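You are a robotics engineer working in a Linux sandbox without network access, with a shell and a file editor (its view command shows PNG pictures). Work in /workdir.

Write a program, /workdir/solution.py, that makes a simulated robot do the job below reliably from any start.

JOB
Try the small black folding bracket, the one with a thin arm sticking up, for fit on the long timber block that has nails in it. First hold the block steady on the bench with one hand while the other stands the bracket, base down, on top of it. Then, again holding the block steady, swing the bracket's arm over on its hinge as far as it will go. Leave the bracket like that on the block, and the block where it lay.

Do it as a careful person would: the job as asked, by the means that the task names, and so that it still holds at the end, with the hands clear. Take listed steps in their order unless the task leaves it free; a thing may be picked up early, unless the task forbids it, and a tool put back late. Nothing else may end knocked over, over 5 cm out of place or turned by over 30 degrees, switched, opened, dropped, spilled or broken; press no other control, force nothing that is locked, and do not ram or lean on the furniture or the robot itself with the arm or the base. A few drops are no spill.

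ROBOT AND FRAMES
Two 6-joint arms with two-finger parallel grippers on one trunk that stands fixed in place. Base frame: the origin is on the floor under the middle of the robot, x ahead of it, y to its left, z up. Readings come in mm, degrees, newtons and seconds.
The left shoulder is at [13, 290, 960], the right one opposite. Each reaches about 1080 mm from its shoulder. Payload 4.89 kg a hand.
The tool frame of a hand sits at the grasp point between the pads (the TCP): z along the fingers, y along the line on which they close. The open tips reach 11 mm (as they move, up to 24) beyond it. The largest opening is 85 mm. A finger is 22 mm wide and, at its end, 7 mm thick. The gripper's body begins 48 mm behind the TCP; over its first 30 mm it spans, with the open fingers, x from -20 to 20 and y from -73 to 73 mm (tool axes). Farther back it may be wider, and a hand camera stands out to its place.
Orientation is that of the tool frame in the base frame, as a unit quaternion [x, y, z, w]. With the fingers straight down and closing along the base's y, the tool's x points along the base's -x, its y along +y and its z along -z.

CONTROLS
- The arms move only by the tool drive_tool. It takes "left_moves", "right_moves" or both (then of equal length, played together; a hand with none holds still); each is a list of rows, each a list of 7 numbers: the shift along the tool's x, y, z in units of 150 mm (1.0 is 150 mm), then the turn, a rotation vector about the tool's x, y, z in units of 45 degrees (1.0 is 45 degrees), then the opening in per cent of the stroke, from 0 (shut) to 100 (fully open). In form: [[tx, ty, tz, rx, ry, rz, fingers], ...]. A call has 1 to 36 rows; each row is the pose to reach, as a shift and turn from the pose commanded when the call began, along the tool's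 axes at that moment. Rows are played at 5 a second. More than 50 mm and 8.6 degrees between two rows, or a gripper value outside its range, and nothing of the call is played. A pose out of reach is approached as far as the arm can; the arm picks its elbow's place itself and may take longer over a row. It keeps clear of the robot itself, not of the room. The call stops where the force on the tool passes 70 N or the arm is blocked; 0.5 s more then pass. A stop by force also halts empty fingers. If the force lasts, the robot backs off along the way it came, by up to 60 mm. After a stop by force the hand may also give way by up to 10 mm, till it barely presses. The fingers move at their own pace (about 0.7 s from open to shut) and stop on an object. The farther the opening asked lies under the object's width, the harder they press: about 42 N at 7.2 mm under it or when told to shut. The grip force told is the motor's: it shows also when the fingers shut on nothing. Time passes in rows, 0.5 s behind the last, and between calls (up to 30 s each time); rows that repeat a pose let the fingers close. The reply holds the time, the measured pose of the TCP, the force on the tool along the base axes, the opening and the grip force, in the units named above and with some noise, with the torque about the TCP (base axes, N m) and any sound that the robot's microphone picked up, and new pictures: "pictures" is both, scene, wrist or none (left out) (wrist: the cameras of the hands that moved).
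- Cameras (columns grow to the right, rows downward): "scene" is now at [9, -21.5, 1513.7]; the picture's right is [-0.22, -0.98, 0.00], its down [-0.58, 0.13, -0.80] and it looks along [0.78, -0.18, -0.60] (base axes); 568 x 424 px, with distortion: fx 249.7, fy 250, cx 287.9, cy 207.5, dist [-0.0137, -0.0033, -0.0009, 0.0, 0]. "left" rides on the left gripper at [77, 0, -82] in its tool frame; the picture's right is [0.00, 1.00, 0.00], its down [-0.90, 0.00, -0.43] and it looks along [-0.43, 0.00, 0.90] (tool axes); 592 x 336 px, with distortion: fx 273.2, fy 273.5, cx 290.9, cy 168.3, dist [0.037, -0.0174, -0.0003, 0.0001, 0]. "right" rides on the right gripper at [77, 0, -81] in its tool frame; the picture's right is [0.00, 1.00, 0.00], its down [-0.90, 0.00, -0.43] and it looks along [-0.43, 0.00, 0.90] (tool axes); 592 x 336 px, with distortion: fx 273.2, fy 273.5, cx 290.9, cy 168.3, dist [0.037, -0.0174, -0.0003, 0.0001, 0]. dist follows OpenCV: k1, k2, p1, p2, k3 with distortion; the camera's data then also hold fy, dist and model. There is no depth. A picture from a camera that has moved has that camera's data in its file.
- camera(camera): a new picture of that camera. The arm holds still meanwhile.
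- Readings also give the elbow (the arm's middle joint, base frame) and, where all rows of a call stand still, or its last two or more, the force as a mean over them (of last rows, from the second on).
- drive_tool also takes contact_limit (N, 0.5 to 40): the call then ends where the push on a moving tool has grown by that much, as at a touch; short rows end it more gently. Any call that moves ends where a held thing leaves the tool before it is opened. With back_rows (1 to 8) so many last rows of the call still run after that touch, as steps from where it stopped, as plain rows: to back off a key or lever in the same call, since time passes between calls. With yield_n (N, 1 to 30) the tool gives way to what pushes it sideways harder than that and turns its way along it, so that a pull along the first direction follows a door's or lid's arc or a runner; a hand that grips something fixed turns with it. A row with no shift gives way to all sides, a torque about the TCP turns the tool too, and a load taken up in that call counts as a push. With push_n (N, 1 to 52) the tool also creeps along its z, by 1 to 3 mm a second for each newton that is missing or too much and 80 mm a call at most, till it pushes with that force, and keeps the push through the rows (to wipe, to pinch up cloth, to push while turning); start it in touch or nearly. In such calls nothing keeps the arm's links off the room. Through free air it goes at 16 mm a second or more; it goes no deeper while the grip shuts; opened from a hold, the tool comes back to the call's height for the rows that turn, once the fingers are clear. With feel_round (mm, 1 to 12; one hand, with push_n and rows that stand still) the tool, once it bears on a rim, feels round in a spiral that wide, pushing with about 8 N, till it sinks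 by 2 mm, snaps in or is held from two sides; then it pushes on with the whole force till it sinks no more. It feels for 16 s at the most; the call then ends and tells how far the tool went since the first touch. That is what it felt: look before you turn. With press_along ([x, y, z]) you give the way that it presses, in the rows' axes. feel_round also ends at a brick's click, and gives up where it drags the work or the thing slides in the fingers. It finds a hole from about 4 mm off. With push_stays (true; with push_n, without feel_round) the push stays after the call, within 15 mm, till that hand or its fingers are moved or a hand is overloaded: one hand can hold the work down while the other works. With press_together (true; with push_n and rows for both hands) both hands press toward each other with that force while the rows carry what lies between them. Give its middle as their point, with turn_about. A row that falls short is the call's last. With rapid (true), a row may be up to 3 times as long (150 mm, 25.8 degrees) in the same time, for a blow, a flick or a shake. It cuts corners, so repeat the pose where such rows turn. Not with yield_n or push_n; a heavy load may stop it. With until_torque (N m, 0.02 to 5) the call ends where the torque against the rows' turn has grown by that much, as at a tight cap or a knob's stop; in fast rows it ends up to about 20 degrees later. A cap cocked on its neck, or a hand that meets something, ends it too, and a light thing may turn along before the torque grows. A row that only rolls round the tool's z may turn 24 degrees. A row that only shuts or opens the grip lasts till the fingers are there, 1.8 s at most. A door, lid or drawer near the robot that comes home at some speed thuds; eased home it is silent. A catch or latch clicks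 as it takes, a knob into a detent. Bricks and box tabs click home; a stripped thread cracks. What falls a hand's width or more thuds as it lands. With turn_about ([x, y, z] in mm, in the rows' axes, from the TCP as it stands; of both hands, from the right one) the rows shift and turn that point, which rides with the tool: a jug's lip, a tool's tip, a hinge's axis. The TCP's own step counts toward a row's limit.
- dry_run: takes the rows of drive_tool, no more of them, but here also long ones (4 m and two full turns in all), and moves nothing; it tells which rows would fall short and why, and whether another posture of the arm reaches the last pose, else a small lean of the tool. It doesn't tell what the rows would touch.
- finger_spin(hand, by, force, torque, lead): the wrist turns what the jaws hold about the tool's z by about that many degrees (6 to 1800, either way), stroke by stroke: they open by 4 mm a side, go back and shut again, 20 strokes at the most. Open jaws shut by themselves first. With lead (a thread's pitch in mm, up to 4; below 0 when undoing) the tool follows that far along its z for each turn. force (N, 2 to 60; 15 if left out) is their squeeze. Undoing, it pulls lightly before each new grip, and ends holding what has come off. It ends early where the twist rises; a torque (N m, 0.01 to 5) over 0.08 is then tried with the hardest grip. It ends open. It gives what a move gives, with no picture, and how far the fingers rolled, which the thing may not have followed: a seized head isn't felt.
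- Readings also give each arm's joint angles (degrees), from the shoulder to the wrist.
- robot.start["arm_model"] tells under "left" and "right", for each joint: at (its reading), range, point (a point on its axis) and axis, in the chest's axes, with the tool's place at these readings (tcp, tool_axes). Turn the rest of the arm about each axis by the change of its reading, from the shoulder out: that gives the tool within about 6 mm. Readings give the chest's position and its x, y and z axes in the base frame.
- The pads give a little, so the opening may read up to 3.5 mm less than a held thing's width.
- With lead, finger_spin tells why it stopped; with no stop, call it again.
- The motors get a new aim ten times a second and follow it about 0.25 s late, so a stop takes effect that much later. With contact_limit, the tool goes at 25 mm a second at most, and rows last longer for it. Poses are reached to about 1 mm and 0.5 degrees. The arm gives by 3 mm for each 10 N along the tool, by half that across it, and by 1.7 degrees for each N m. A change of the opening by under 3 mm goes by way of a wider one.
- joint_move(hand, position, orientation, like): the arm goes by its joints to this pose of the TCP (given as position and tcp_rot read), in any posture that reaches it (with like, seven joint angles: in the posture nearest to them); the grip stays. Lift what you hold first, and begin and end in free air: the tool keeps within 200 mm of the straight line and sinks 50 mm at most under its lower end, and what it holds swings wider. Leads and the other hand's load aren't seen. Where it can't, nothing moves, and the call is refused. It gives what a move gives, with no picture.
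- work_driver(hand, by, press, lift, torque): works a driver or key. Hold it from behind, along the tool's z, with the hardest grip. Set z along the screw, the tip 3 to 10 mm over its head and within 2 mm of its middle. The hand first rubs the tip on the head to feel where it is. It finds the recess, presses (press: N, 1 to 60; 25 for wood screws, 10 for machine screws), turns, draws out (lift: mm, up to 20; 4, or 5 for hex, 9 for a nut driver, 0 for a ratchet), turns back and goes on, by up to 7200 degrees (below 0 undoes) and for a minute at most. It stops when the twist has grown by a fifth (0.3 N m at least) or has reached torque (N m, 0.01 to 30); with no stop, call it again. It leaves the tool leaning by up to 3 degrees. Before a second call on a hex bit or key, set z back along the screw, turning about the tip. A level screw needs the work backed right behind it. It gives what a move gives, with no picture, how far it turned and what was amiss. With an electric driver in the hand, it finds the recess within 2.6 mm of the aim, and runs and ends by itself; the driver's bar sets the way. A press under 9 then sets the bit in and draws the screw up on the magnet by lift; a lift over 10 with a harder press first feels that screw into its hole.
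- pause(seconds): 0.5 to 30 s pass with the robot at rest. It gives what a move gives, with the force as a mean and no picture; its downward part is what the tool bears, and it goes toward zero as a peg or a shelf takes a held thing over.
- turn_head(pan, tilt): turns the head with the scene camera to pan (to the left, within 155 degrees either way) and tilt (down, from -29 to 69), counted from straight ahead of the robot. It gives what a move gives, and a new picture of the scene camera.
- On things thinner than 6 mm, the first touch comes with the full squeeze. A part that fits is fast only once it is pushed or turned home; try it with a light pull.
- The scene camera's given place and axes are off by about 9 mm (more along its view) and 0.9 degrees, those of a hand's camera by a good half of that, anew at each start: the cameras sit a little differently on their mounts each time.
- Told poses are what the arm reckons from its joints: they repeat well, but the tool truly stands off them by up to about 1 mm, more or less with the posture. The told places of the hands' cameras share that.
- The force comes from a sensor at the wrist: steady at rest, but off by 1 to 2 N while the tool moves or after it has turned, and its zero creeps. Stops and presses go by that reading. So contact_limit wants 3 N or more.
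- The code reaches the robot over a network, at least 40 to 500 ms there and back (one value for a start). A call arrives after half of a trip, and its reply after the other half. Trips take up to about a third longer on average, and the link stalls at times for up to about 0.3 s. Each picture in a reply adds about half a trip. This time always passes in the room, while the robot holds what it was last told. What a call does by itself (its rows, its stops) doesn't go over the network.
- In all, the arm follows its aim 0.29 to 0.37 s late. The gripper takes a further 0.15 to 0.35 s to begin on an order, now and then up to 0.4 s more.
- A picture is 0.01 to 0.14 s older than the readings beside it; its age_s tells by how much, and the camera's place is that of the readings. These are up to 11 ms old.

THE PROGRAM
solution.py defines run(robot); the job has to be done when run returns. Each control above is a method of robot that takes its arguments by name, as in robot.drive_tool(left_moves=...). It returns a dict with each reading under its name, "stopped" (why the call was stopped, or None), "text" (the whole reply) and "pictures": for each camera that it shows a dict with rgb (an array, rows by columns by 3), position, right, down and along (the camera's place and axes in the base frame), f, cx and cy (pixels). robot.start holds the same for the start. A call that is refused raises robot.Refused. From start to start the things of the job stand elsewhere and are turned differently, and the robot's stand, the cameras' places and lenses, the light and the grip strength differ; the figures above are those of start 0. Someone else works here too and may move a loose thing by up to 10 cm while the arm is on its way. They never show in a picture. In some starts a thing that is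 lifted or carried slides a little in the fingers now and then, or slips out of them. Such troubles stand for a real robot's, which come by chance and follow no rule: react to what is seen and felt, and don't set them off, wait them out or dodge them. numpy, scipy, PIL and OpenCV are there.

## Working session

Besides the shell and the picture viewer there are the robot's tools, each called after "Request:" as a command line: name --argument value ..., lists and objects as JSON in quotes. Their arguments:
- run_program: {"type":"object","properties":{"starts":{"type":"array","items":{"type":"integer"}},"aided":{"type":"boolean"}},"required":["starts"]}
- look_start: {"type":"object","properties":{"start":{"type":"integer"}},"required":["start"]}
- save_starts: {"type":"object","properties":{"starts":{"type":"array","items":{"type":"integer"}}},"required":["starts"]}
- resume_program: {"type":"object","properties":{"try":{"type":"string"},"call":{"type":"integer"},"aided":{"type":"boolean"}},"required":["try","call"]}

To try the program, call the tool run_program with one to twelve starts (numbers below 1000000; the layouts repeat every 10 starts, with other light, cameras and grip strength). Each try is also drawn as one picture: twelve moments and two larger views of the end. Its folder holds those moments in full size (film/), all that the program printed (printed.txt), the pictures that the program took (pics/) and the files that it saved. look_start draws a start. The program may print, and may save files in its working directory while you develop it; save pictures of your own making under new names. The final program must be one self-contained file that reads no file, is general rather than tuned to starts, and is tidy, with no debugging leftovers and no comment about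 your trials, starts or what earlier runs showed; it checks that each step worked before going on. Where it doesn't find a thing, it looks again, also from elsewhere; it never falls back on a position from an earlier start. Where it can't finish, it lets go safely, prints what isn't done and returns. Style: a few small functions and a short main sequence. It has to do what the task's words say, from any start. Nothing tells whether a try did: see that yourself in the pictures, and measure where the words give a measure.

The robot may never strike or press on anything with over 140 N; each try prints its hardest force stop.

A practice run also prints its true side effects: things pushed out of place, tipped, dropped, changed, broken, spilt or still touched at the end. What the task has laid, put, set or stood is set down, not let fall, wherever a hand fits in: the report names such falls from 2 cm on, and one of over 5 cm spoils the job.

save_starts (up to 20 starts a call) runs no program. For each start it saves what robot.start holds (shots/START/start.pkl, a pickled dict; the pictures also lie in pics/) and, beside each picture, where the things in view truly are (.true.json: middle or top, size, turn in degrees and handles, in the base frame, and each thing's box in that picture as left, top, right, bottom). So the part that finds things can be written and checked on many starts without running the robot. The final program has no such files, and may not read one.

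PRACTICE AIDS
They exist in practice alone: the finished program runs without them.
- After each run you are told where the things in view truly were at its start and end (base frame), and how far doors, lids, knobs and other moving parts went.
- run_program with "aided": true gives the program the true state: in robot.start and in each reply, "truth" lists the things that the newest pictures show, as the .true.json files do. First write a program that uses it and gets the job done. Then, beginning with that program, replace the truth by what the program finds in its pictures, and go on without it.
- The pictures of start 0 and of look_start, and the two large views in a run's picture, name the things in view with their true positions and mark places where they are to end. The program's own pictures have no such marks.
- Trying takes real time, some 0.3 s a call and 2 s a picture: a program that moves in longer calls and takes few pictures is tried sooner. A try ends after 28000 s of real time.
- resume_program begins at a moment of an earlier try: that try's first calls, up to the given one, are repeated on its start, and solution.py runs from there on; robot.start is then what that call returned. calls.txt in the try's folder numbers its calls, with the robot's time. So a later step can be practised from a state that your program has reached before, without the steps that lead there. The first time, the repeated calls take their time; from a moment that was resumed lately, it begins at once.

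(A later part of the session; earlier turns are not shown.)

Request:
run_program --starts '[51230,52341,53452,54563,55674,56785,57896,58907,59018,60129]' --aided false

```text
start 51230: the program ran to its end; ended at 85 s after 51 calls; force stops 0; side effects: none; picture: runs/033_start51230/film.png
truly, at the start (base frame, mm): timber block middle [642.0, 71.0, 975.0], turned -73.0 degrees; folding bracket middle [637.0, -175.0, 958.0], turned 112.0 degrees; bracket arm middle [645.0, -195.0, 995.0], turned to 0.0 degrees (shut 0.0, open 55.0); rusty nail middle [668.0, -15.0, 998.0], slid to 0.0 (shut 0.0, open 30.0); started nail middle [613.0, 167.0, 1017.0], slid to 0.0 (shut 0.0, open 28.0); beech dowel middle [639.0, 80.0, 1010.0], slid to 0.0 (shut 0.0, open 25.0)
truly, at the end (base frame, mm): timber block middle [642.0, 71.0, 975.0], turned -73.0 degrees; folding bracket middle [657.0, 39.0, 1028.0], turned -118.0 degrees; bracket arm middle [658.0, 40.0, 1035.0], turned to 55.0 degrees (shut 0.0, open 55.0); started nail middle [613.0, 167.0, 1017.0], slid to -0.0 (shut 0.0, open 28.0); beech dowel middle [639.0, 80.0, 1010.0], slid to -0.0 (shut 0.0, open 25.0); rusty nail middle [668.0, -15.0, 998.0], slid to 0.0 (shut 0.0, open 30.0); orange flat screwdriver middle [880.0, 48.0, 953.0], turned -86.0 degrees; broad plastic scraper middle [876.0, 247.0, 942.0], turned -87.0 degrees
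truly, parts that move: bracket arm turns from 0 (shut) to 55 (open) degrees: 0 at the start, 0 to 55 on the way, 55 at the end; rusty nail slides from 0 (shut) to 30 (open) mm: 0 at the start, 0 to 0 on the way, 0 at the end; started nail slides from 0 (shut) to 28 (open) mm: 0 at the start, 0 to 0 on the way, -0 at the end; beech dowel slides from 0 (shut) to 25 (open) mm: 0 at the start, 0 to 0 on the way, -0 at the end; shaft handwheel turns from 0 (shut) to 360 (open) degrees: -0 at the start, -0 to -0 on the way, -0 at the end; gearbox cover slides from -1 (shut) to 1 (open) mm: 0 at the start, 0 to 0 on the way, 0 at the end; filler pipe turns from 0 (shut) to 180 (open) degrees: 0 at the start, 0 to 0 on the way, 0 at the end; hex cover bolt turns from 0 (shut) to 180 (open) degrees: 0 at the start, 0 to 0 on the way, 0 at the end

start 52341: the program ran to its end; ended at 95 s after 50 calls; force stops 0; side effects: none; picture: runs/033_start52341/film.png
truly, at the start (base frame, mm): timber block middle [719.0, 83.0, 975.0], turned -94.0 degrees; folding bracket middle [806.0, -144.0, 958.0], turned -116.0 degrees; bracket arm middle [815.0, -124.0, 995.0], turned to 0.0 degrees (shut 0.0, open 55.0); started nail middle [727.0, 183.0, 1017.0], slid to 0.0 (shut 0.0, open 28.0); beech dowel middle [720.0, 93.0, 1010.0], slid to 0.0 (shut 0.0, open 25.0); rusty nail middle [712.0, -7.0, 998.0], slid to 0.0 (shut 0.0, open 30.0)
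truly, at the end (base frame, mm): timber block middle [719.0, 83.0, 975.0], turned -95.0 degrees; folding bracket middle [721.0, 47.0, 1028.0], turned -140.0 degrees; bracket arm middle [722.0, 47.0, 1035.0], turned to 55.0 degrees (shut 0.0, open 55.0); started nail middle [727.0, 183.0, 1017.0], slid to 0.0 (shut 0.0, open 28.0); beech dowel middle [720.0, 93.0, 1010.0], slid to 0.0 (shut 0.0, open 25.0); rusty nail middle [712.0, -7.0, 998.0], slid to 0.0 (shut 0.0, open 30.0); broad plastic scraper middle [926.0, 248.0, 942.0], turned -87.0 degrees; orange flat screwdriver middle [930.0, 48.0, 953.0], turned -86.0 degrees; shaft handwheel middle [1050.0, 97.0, 1019.0], turned to -0.0 degrees (shut 0.0, open 360.0)
truly, parts that move: bracket arm turns from 0 (shut) to 55 (open) degrees: 0 at the start, 0 to 55 on the way, 55 at the end; started nail slides from 0 (shut) to 28 (open) mm: 0 at the start, 0 to 0 on the way, 0 at the end; beech dowel slides from 0 (shut) to 25 (open) mm: 0 at the start, 0 to 0 on the way, 0 at the end; rusty nail slides from 0 (shut) to 30 (open) mm: 0 at the start, 0 to 0 on the way, 0 at the end; shaft handwheel turns from 0 (shut) to 360 (open) degrees: -0 at the start, -0 to -0 on the way, -0 at the end; gearbox cover slides from -1 (shut) to 1 (open) mm: 0 at the start, 0 to 0 on the way, 0 at the end; hex cover bolt turns from 0 (shut) to 180 (open) degrees: 0 at the start, 0 to 0 on the way, 0 at the end; socket cap screw turns from 0 (shut) to 360 (open) degrees: 0 at the start, 0 to 0 on the way, 0 at the end

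start 53452: the program ran to its end; ended at 156 s after 78 calls; force stops 0; side effects: none; picture: runs/033_start53452/film.png
truly, at the start (base frame, mm): timber block middle [636.0, 166.0, 975.0], turned 101.0 degrees; folding bracket middle [703.0, -189.0, 958.0], turned -56.0 degrees; bracket arm middle [690.0, -171.0, 995.0], turned to 0.0 degrees (shut 0.0, open 55.0); beech dowel middle [638.0, 156.0, 1010.0], slid to 0.0 (shut 0.0, open 25.0); rusty nail middle [619.0, 254.0, 998.0], slid to 0.0 (shut 0.0, open 30.0); started nail middle [654.0, 68.0, 1017.0], slid to 0.0 (shut 0.0, open 28.0); black combination spanner middle [826.0, -184.0, 942.0], turned -84.0 degrees
truly, at the end (base frame, mm): timber block middle [636.0, 166.0, 975.0], turned 101.0 degrees; folding bracket middle [643.0, 105.0, 1028.0], turned 56.0 degrees; bracket arm middle [642.0, 105.0, 1035.0], turned to 55.0 degrees (shut 0.0, open 55.0); rusty nail middle [620.0, 255.0, 998.0], slid to 0.0 (shut 0.0, open 30.0); beech dowel middle [638.0, 156.0, 1010.0], slid to 0.0 (shut 0.0, open 25.0); started nail middle [654.0, 68.0, 1017.0], slid to 0.0 (shut 0.0, open 28.0); broad plastic scraper middle [826.0, 247.0, 942.0], turned -87.0 degrees; orange flat screwdriver middle [830.0, 48.0, 953.0], turned -86.0 degrees; shaft handwheel middle [950.0, 97.0, 1019.0], turned to -0.0 degrees (shut 0.0, open 360.0); socket cap screw middle [898.0, -246.0, 1037.0], turned to 0.0 degrees (shut 0.0, open 360.0)
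truly, parts that move: bracket arm turns from 0 (shut) to 55 (open) degrees: 0 at the start, 0 to 55 on the way, 55 at the end; beech dowel slides from 0 (shut) to 25 (open) mm: 0 at the start, 0 to 0 on the way, 0 at the end; rusty nail slides from 0 (shut) to 30 (open) mm: 0 at the start, 0 to 0 on the way, 0 at the end; started nail slides from 0 (shut) to 28 (open) mm: 0 at the start, 0 to 0 on the way, 0 at the end; socket cap screw turns from 0 (shut) to 360 (open) degrees: 0 at the start, 0 to 0 on the way, 0 at the end; shaft handwheel turns from 0 (shut) to 360 (open) degrees: -0 at the start, -0 to -0 on the way, -0 at the end; gearbox cover slides from -1 (shut) to 1 (open) mm: 0 at the start, 0 to 0 on the way, 0 at the end; hex cover bolt turns from 0 (shut) to 180 (open) degrees: 0 at the start, 0 to 0 on the way, 0 at the end
The bracket slipped out of the fingers.
The bracket slipped out of the fingers.

start 54563: the program ran to its end; ended at 140 s after 66 calls; force stops 0; side effects: none; picture: runs/033_start54563/film.png
truly, at the start (base frame, mm): timber block middle [745.0, 36.0, 975.0], turned 91.0 degrees; folding bracket middle [653.0, -283.0, 958.0], turned 32.0 degrees; bracket arm middle [634.0, -295.0, 995.0], turned to 0.0 degrees (shut 0.0, open 55.0); beech dowel middle [745.0, 26.0, 1010.0], slid to 0.0 (shut 0.0, open 25.0)
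truly, at the end (base frame, mm): timber block middle [745.0, 36.0, 975.0], turned 91.0 degrees; folding bracket middle [738.0, -26.0, 1028.0], turned 46.0 degrees; bracket arm middle [738.0, -27.0, 1035.0], turned to 55.0 degrees (shut 0.0, open 55.0); rusty nail middle [744.0, 126.0, 998.0], slid to 0.0 (shut 0.0, open 30.0); beech dowel middle [745.0, 26.0, 1010.0], slid to 0.0 (shut 0.0, open 25.0); started nail middle [746.0, -64.0, 1017.0], slid to 0.0 (shut 0.0, open 28.0); broad plastic scraper middle [876.0, 197.0, 942.0], turned -87.0 degrees; orange flat screwdriver middle [880.0, -2.0, 953.0], turned -86.0 degrees; shaft handwheel middle [1000.0, 47.0, 1019.0], turned to -0.0 degrees (shut 0.0, open 360.0); hex cover bolt middle [946.0, -182.0, 1037.0], turned to 0.0 degrees (shut 0.0, open 180.0)
truly, parts that move: bracket arm turns from 0 (shut) to 55 (open) degrees: 0 at the start, 0 to 55 on the way, 55 at the end; beech dowel slides from 0 (shut) to 25 (open) mm: 0 at the start, 0 to 0 on the way, 0 at the end; started nail slides from 0 (shut) to 28 (open) mm: 0 at the start, 0 to 0 on the way, 0 at the end; shaft handwheel turns from 0 (shut) to 360 (open) degrees: -0 at the start, -0 to -0 on the way, -0 at the end; rusty nail slides from 0 (shut) to 30 (open) mm: 0 at the start, 0 to 0 on the way, 0 at the end; hex cover bolt turns from 0 (shut) to 180 (open) degrees: 0 at the start, 0 to 0 on the way, 0 at the end; gearbox cover slides from -1 (shut) to 1 (open) mm: 0 at the start, 0 to 0 on the way, 0 at the end; filler pipe turns from 0 (shut) to 180 (open) degrees: 0 at the start, 0 to 0 on the way, 0 at the end
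The bracket slipped out of the fingers.

start 55674: the program ran to its end; ended at 98 s after 50 calls; force stops 0; side effects: none; picture: runs/033_start55674/film.png
truly, at the start (base frame, mm): timber block middle [712.0, 244.0, 975.0], turned -81.0 degrees; folding bracket middle [781.0, -189.0, 958.0], turned 37.0 degrees; bracket arm middle [763.0, -202.0, 995.0], turned to 0.0 degrees (shut 0.0, open 55.0); beech dowel middle [710.0, 254.0, 1010.0], slid to 0.0 (shut 0.0, open 25.0); started nail middle [697.0, 343.0, 1017.0], slid to 0.0 (shut 0.0, open 28.0)
truly, at the end (base frame, mm): timber block middle [712.0, 244.0, 975.0], turned -81.0 degrees; folding bracket middle [714.0, 197.0, 1028.0], turned 54.0 degrees; bracket arm middle [713.0, 196.0, 1035.0], turned to 55.0 degrees (shut 0.0, open 55.0); started nail middle [697.0, 343.0, 1017.0], slid to 0.0 (shut 0.0, open 28.0); beech dowel middle [711.0, 254.0, 1010.0], slid to 0.0 (shut 0.0, open 25.0); rusty nail middle [726.0, 155.0, 998.0], slid to 0.0 (shut 0.0, open 30.0); broad plastic scraper middle [876.0, 248.0, 942.0], turned -87.0 degrees; orange flat screwdriver middle [880.0, 48.0, 953.0], turned -86.0 degrees; microfibre cloth middle [1003.0, 497.0, 943.0], its own corners [[837.0, 666.0, 944.0], [835.0, 343.0, 943.0], [1158.0, 334.0, 944.0], [1160.0, 658.0, 943.0]], 100% lying open; shaft handwheel middle [1000.0, 97.0, 1019.0], turned to -0.0 degrees (shut 0.0, open 360.0)
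truly, parts that move: bracket arm turns from 0 (shut) to 55 (open) degrees: 0 at the start, 0 to 55 on the way, 55 at the end; beech dowel slides from 0 (shut) to 25 (open) mm: 0 at the start, 0 to 0 on the way, 0 at the end; started nail slides from 0 (shut) to 28 (open) mm: 0 at the start, 0 to 0 on the way, 0 at the end; rusty nail slides from 0 (shut) to 30 (open) mm: 0 at the start, 0 to 0 on the way, 0 at the end; shaft handwheel turns from 0 (shut) to 360 (open) degrees: -0 at the start, -0 to -0 on the way, -0 at the end; hex cover bolt turns from 0 (shut) to 180 (open) degrees: 0 at the start, 0 to 0 on the way, 0 at the end; socket cap screw turns from 0 (shut) to 360 (open) degrees: 0 at the start, 0 to 0 on the way, 0 at the end; gearbox cover slides from -1 (shut) to 1 (open) mm: 0 at the start, 0 to 0 on the way, 0 at the end

start 56785: the program ran to its end; ended at 146 s after 66 calls; force stops 0; side effects: none; picture: runs/033_start56785/film.png
truly, at the start (base frame, mm): timber block middle [633.0, 191.0, 975.0], turned 91.0 degrees; folding bracket middle [557.0, -285.0, 958.0], turned 69.0 degrees; bracket arm middle [549.0, -306.0, 995.0], turned to 0.0 degrees (shut 0.0, open 55.0); started nail middle [634.0, 91.0, 1017.0], slid to 0.0 (shut 0.0, open 28.0); beech dowel middle [633.0, 181.0, 1010.0], slid to 0.0 (shut 0.0, open 25.0); orange flat screwdriver middle [830.0, 48.0, 953.0], turned -86.0 degrees
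truly, at the end (base frame, mm): timber block middle [633.0, 191.0, 975.0], turned 91.0 degrees; folding bracket middle [628.0, 130.0, 1028.0], turned 46.0 degrees; bracket arm middle [628.0, 129.0, 1035.0], turned to 55.0 degrees (shut 0.0, open 55.0); rusty nail middle [632.0, 281.0, 998.0], slid to 0.0 (shut 0.0, open 30.0); beech dowel middle [633.0, 181.0, 1010.0], slid to 0.0 (shut 0.0, open 25.0); started nail middle [634.0, 91.0, 1017.0], slid to 0.0 (shut 0.0, open 28.0); broad plastic scraper middle [826.0, 248.0, 942.0], turned -87.0 degrees; orange flat screwdriver middle [830.0, 48.0, 953.0], turned -86.0 degrees; shaft handwheel middle [950.0, 97.0, 1019.0], turned to -0.0 degrees (shut 0.0, open 360.0); socket cap screw middle [898.0, -246.0, 1037.0], turned to 0.0 degrees (shut 0.0, open 360.0); microfibre cloth middle [953.0, 497.0, 943.0], its own corners [[787.0, 666.0, 944.0], [785.0, 343.0, 943.0], [1108.0, 334.0, 944.0], [1110.0, 658.0, 943.0]], 100% lying open
truly, parts that move: bracket arm turns from 0 (shut) to 55 (open) degrees: 0 at the start, 0 to 55 on the way, 55 at the end; started nail slides from 0 (shut) to 28 (open) mm: 0 at the start, 0 to 0 on the way, 0 at the end; beech dowel slides from 0 (shut) to 25 (open) mm: 0 at the start, 0 to 0 on the way, 0 at the end; rusty nail slides from 0 (shut) to 30 (open) mm: 0 at the start, 0 to 0 on the way, 0 at the end; socket cap screw turns from 0 (shut) to 360 (open) degrees: 0 at the start, 0 to 0 on the way, 0 at the end; shaft handwheel turns from 0 (shut) to 360 (open) degrees: -0 at the start, -0 to -0 on the way, -0 at the end; hex cover bolt turns from 0 (shut) to 180 (open) degrees: 0 at the start, 0 to 0 on the way, 0 at the end; split pin slides from 0 (shut) to 26 (open) mm: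 -0 at the start, -0 to -0 on the way, -0 at the end
The bracket slipped out of the fingers.

start 57896: the program ran to its end; ended at 83 s after 52 calls; force stops 0; side effects: none; picture: runs/033_start57896/film.png
truly, at the start (base frame, mm): timber block middle [666.0, 222.0, 975.0], turned -65.0 degrees; folding bracket middle [633.0, -78.0, 958.0], turned 131.0 degrees; bracket arm middle [648.0, -94.0, 995.0], turned to 0.0 degrees (shut 0.0, open 55.0); beech dowel middle [662.0, 231.0, 1010.0], slid to 0.0 (shut 0.0, open 25.0); black combination spanner middle [826.0, -184.0, 942.0], turned -84.0 degrees; rusty nail middle [705.0, 141.0, 998.0], slid to 0.0 (shut 0.0, open 30.0)
truly, at the end (base frame, mm): timber block middle [666.0, 222.0, 975.0], turned -65.0 degrees; folding bracket middle [687.0, 191.0, 1028.0], turned -110.0 degrees; bracket arm middle [687.0, 192.0, 1035.0], turned to 55.0 degrees (shut 0.0, open 55.0); started nail middle [624.0, 312.0, 1017.0], slid to 0.0 (shut 0.0, open 28.0); beech dowel middle [662.0, 231.0, 1010.0], slid to 0.0 (shut 0.0, open 25.0); rusty nail middle [705.0, 141.0, 998.0], slid to 0.0 (shut 0.0, open 30.0); broad plastic scraper middle [826.0, 247.0, 942.0], turned -87.0 degrees; orange flat screwdriver middle [830.0, 48.0, 953.0], turned -86.0 degrees; socket cap screw middle [898.0, -246.0, 1037.0], turned to 0.0 degrees (shut 0.0, open 360.0); shaft handwheel middle [950.0, 97.0, 1019.0], turned to -0.0 degrees (shut 0.0, open 360.0)
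truly, parts that move: bracket arm turns from 0 (shut) to 55 (open) degrees: 0 at the start, 0 to 55 on the way, 55 at the end; beech dowel slides from 0 (shut) to 25 (open) mm: 0 at the start, 0 to 0 on the way, 0 at the end; rusty nail slides from 0 (shut) to 30 (open) mm: 0 at the start, 0 to 0 on the way, 0 at the end; started nail slides from 0 (shut) to 28 (open) mm: 0 at the start, 0 to 0 on the way, 0 at the end; socket cap screw turns from 0 (shut) to 360 (open) degrees: 0 at the start, 0 to 0 on the way, 0 at the end; shaft handwheel turns from 0 (shut) to 360 (open) degrees: -0 at the start, -0 to -0 on the way, -0 at the end; gearbox cover slides from -1 (shut) to 1 (open) mm: 0 at the start, 0 to 0 on the way, 0 at the end; filler pipe turns from 0 (shut) to 180 (open) degrees: 0 at the start, 0 to 0 on the way, 0 at the end

start 58907: the program ran to its end; ended at 80 s after 50 calls; force stops 0; side effects: none; picture: runs/033_start58907/film.png
truly, at the start (base frame, mm): timber block middle [694.0, 121.0, 975.0], turned -59.0 degrees; folding bracket middle [714.0, -401.0, 958.0], turned -123.0 degrees; bracket arm middle [726.0, -383.0, 995.0], turned to 0.0 degrees (shut 0.0, open 55.0); beech dowel middle [689.0, 130.0, 1010.0], slid to 0.0 (shut 0.0, open 25.0)
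truly, at the end (base frame, mm): timber block middle [694.0, 121.0, 975.0], turned -59.0 degrees; folding bracket middle [717.0, 95.0, 1028.0], turned -104.0 degrees; bracket arm middle [717.0, 96.0, 1035.0], turned to 55.0 degrees (shut 0.0, open 55.0); started nail middle [643.0, 207.0, 1017.0], slid to 0.0 (shut 0.0, open 28.0); beech dowel middle [689.0, 129.0, 1010.0], slid to 0.0 (shut 0.0, open 25.0); rusty nail middle [740.0, 43.0, 998.0], slid to 0.0 (shut 0.0, open 30.0); broad plastic scraper middle [876.0, 198.0, 942.0], turned -87.0 degrees; orange flat screwdriver middle [880.0, -2.0, 953.0], turned -86.0 degrees
truly, parts that move: bracket arm turns from 0 (shut) to 55 (open) degrees: 0 at the start, 0 to 55 on the way, 55 at the end; beech dowel slides from 0 (shut) to 25 (open) mm: 0 at the start, 0 to 0 on the way, 0 at the end; started nail slides from 0 (shut) to 28 (open) mm: 0 at the start, 0 to 0 on the way, 0 at the end; rusty nail slides from 0 (shut) to 30 (open) mm: 0 at the start, 0 to 0 on the way, 0 at the end; shaft handwheel turns from 0 (shut) to 360 (open) degrees: -0 at the start, -0 to -0 on the way, -0 at the end; gearbox cover slides from -1 (shut) to 1 (open) mm: 0 at the start, 0 to 0 on the way, 0 at the end; filler pipe turns from 0 (shut) to 180 (open) degrees: 0 at the start, 0 to 0 on the way, 0 at the end; socket cap screw turns from 0 (shut) to 360 (open) degrees: 0 at the start, 0 to 0 on the way, 0 at the end

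start 59018: the program ran to its end; ended at 102 s after 51 calls; force stops 0; side effects: none; picture: runs/033_start59018/film.png
truly, at the start (base frame, mm): timber block middle [701.0, 261.0, 975.0], turned 61.0 degrees; folding bracket middle [636.0, -355.0, 958.0], turned -87.0 degrees; bracket arm middle [635.0, -333.0, 995.0], turned to 0.0 degrees (shut 0.0, open 55.0); started nail middle [653.0, 173.0, 1017.0], slid to 0.0 (shut 0.0, open 28.0); beech dowel middle [696.0, 252.0, 1010.0], slid to 0.0 (shut 0.0, open 25.0)
truly, at the end (base frame, mm): timber block middle [701.0, 261.0, 975.0], turned 61.0 degrees; folding bracket middle [665.0, 211.0, 1028.0], turned 17.0 degrees; bracket arm middle [664.0, 210.0, 1035.0], turned to 55.0 degrees (shut 0.0, open 55.0); rusty nail middle [744.0, 340.0, 998.0], slid to 0.0 (shut 0.0, open 30.0); beech dowel middle [696.0, 252.0, 1010.0], slid to 0.0 (shut 0.0, open 25.0); started nail middle [653.0, 173.0, 1017.0], slid to 0.0 (shut 0.0, open 28.0); broad plastic scraper middle [876.0, 197.0, 942.0], turned -87.0 degrees; microfibre cloth middle [1003.0, 447.0, 943.0], its own corners [[838.0, 616.0, 944.0], [835.0, 293.0, 943.0], [1158.0, 284.0, 944.0], [1161.0, 608.0, 943.0]], 100% lying open; orange flat screwdriver middle [880.0, -2.0, 953.0], turned -86.0 degrees; shaft handwheel middle [1000.0, 47.0, 1019.0], turned to -0.0 degrees (shut 0.0, open 360.0)
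truly, parts that move: bracket arm turns from 0 (shut) to 55 (open) degrees: 0 at the start, 0 to 55 on the way, 55 at the end; started nail slides from 0 (shut) to 28 (open) mm: 0 at the start, 0 to 0 on the way, 0 at the end; beech dowel slides from 0 (shut) to 25 (open) mm: 0 at the start, 0 to 0 on the way, 0 at the end; rusty nail slides from 0 (shut) to 30 (open) mm: 0 at the start, 0 to 0 on the way, 0 at the end; shaft handwheel turns from 0 (shut) to 360 (open) degrees: -0 at the start, -0 to -0 on the way, -0 at the end; socket cap screw turns from 0 (shut) to 360 (open) degrees: 0 at the start, 0 to 0 on the way, 0 at the end; hex cover bolt turns from 0 (shut) to 180 (open) degrees: 0 at the start, 0 to 0 on the way, 0 at the end; gearbox cover slides from -1 (shut) to 1 (open) mm: 0 at the start, 0 to 0 on the way, 0 at the end

start 60129: the program ran to its end; ended at 81 s after 50 calls; force stops 0; side effects: none; picture: runs/033_start60129/film.png
truly, at the start (base frame, mm): timber block middle [711.0, 98.0, 975.0], turned 105.0 degrees; folding bracket middle [741.0, -139.0, 958.0], turned 45.0 degrees; bracket arm middle [726.0, -154.0, 995.0], turned to 0.0 degrees (shut 0.0, open 55.0); rusty nail middle [688.0, 185.0, 998.0], slid to 0.0 (shut 0.0, open 30.0); beech dowel middle [714.0, 88.0, 1010.0], slid to 0.0 (shut 0.0, open 25.0); started nail middle [737.0, 1.0, 1017.0], slid to 0.0 (shut 0.0, open 28.0)
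truly, at the end (base frame, mm): timber block middle [711.0, 98.0, 975.0], turned 105.0 degrees; folding bracket middle [721.0, 37.0, 1028.0], turned 60.0 degrees; bracket arm middle [720.0, 36.0, 1035.0], turned to 55.0 degrees (shut 0.0, open 55.0); rusty nail middle [688.0, 185.0, 998.0], slid to 0.0 (shut 0.0, open 30.0); beech dowel middle [714.0, 88.0, 1010.0], slid to 0.0 (shut 0.0, open 25.0); started nail middle [737.0, 1.0, 1017.0], slid to 0.0 (shut 0.0, open 28.0); broad plastic scraper middle [926.0, 198.0, 942.0], turned -87.0 degrees; orange flat screwdriver middle [930.0, -2.0, 953.0], turned -86.0 degrees
truly, parts that move: bracket arm turns from 0 (shut) to 55 (open) degrees: 0 at the start, 0 to 55 on the way, 55 at the end; rusty nail slides from 0 (shut) to 30 (open) mm: 0 at the start, 0 to 0 on the way, 0 at the end; beech dowel slides from 0 (shut) to 25 (open) mm: 0 at the start, 0 to 0 on the way, 0 at the end; started nail slides from 0 (shut) to 28 (open) mm: 0 at the start, 0 to 0 on the way, 0 at the end; shaft handwheel turns from 0 (shut) to 360 (open) degrees: -0 at the start, -0 to -0 on the way, -0 at the end; gearbox cover slides from -1 (shut) to 1 (open) mm: 0 at the start, 0 to 0 on the way, 0 at the end; hex cover bolt turns from 0 (shut) to 180 (open) degrees: 0 at the start, 0 to 0 on the way, 0 at the end; socket cap screw turns from 0 (shut) to 360 (open) degrees: 0 at the start, 0 to 0 on the way, 0 at the end
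```

```bash
cd /workdir; cmp solution.py dev/main.py && cmp solution.py runs/033_start60129/solution.py && echo same; python3 - <<'E'
import glob
from PIL import Image
import numpy as np
tiles=[]
for d in sorted(glob.glob('/workdir/runs/033_*')):
    f=sorted(glob.glob(d+'/pics/*_right.png'))
    a=[Image.open(p).convert('RGB').resize((355,202)) for p in f[-2:]]
    tiles.append(np.hstack(a))
Image.fromarray(np.vstack([np.hstack(tiles[i:i+2]) for i in range(0,10,2)])).save('/workdir/m1.png')
E
```

```text
same
```

View /workdir/m1.png

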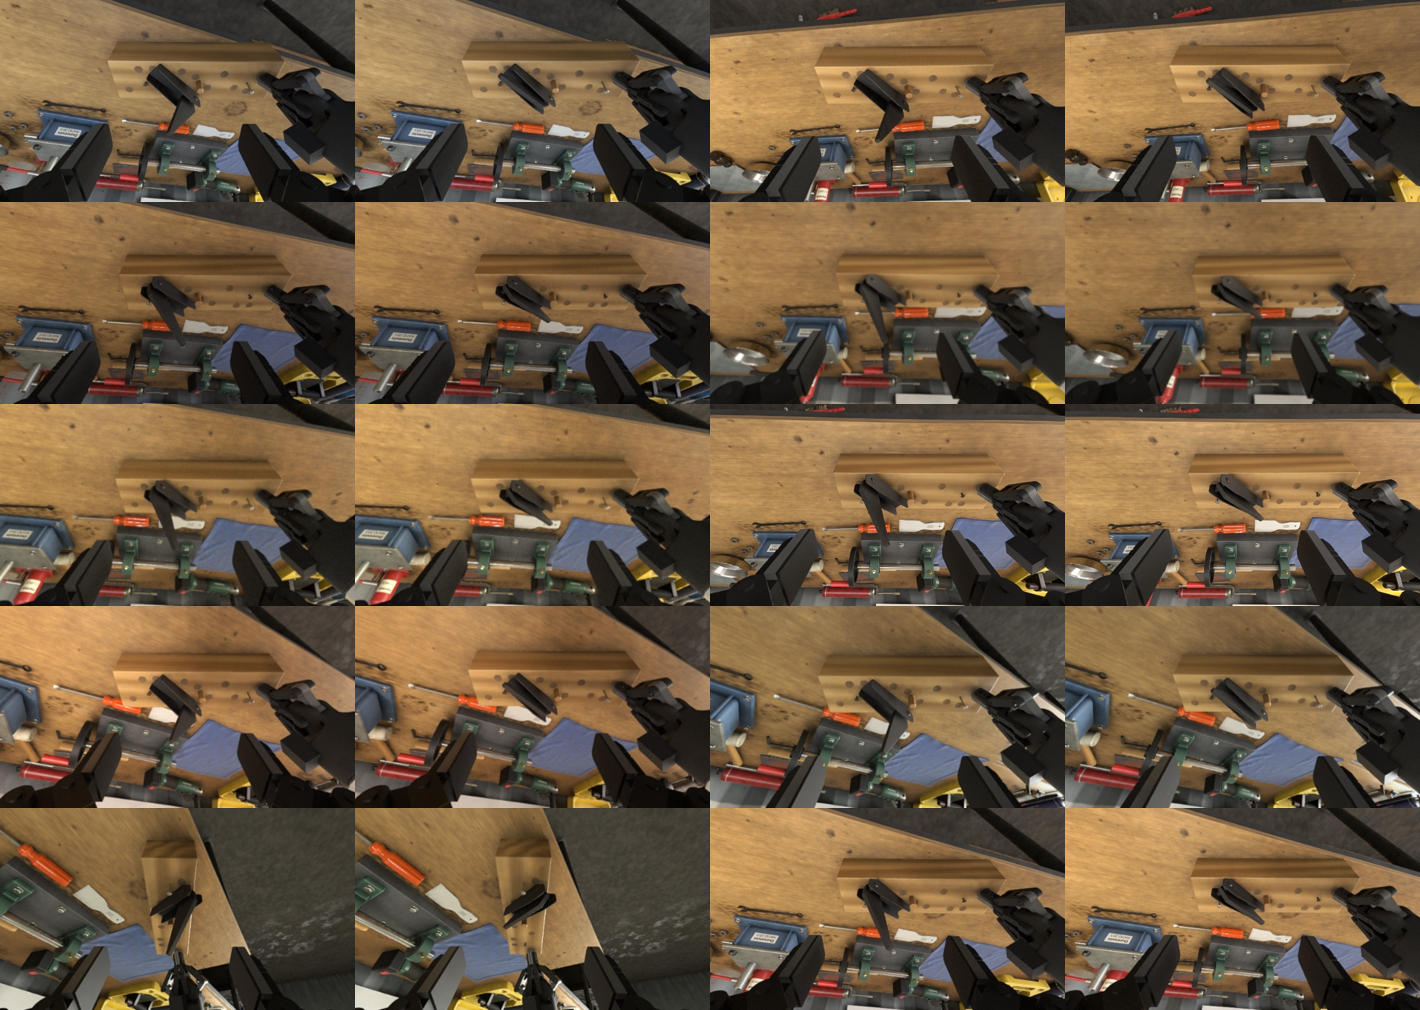

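View /workdir/runs/033_start59018/film.png

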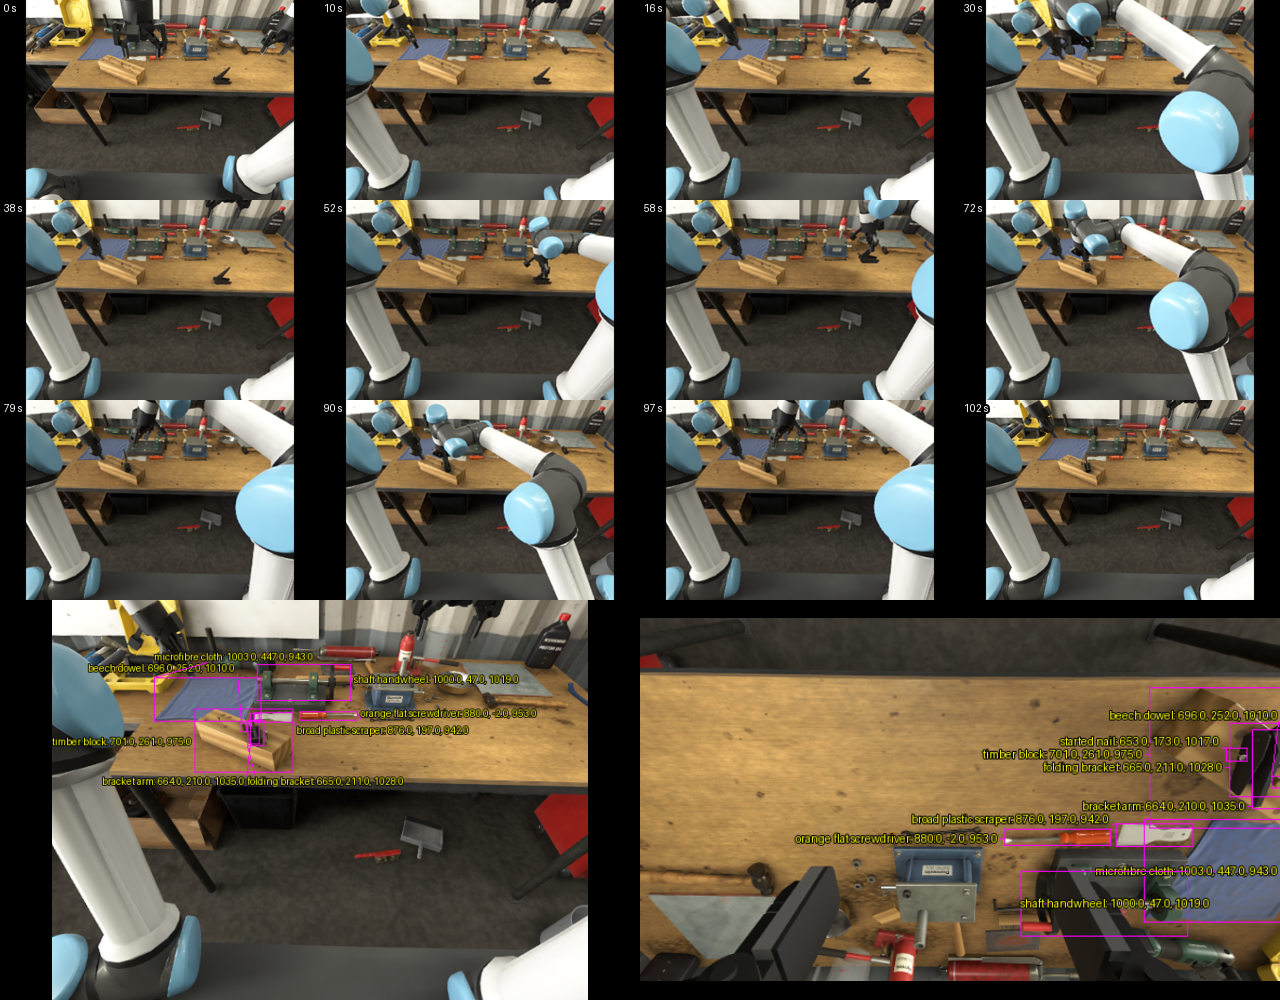

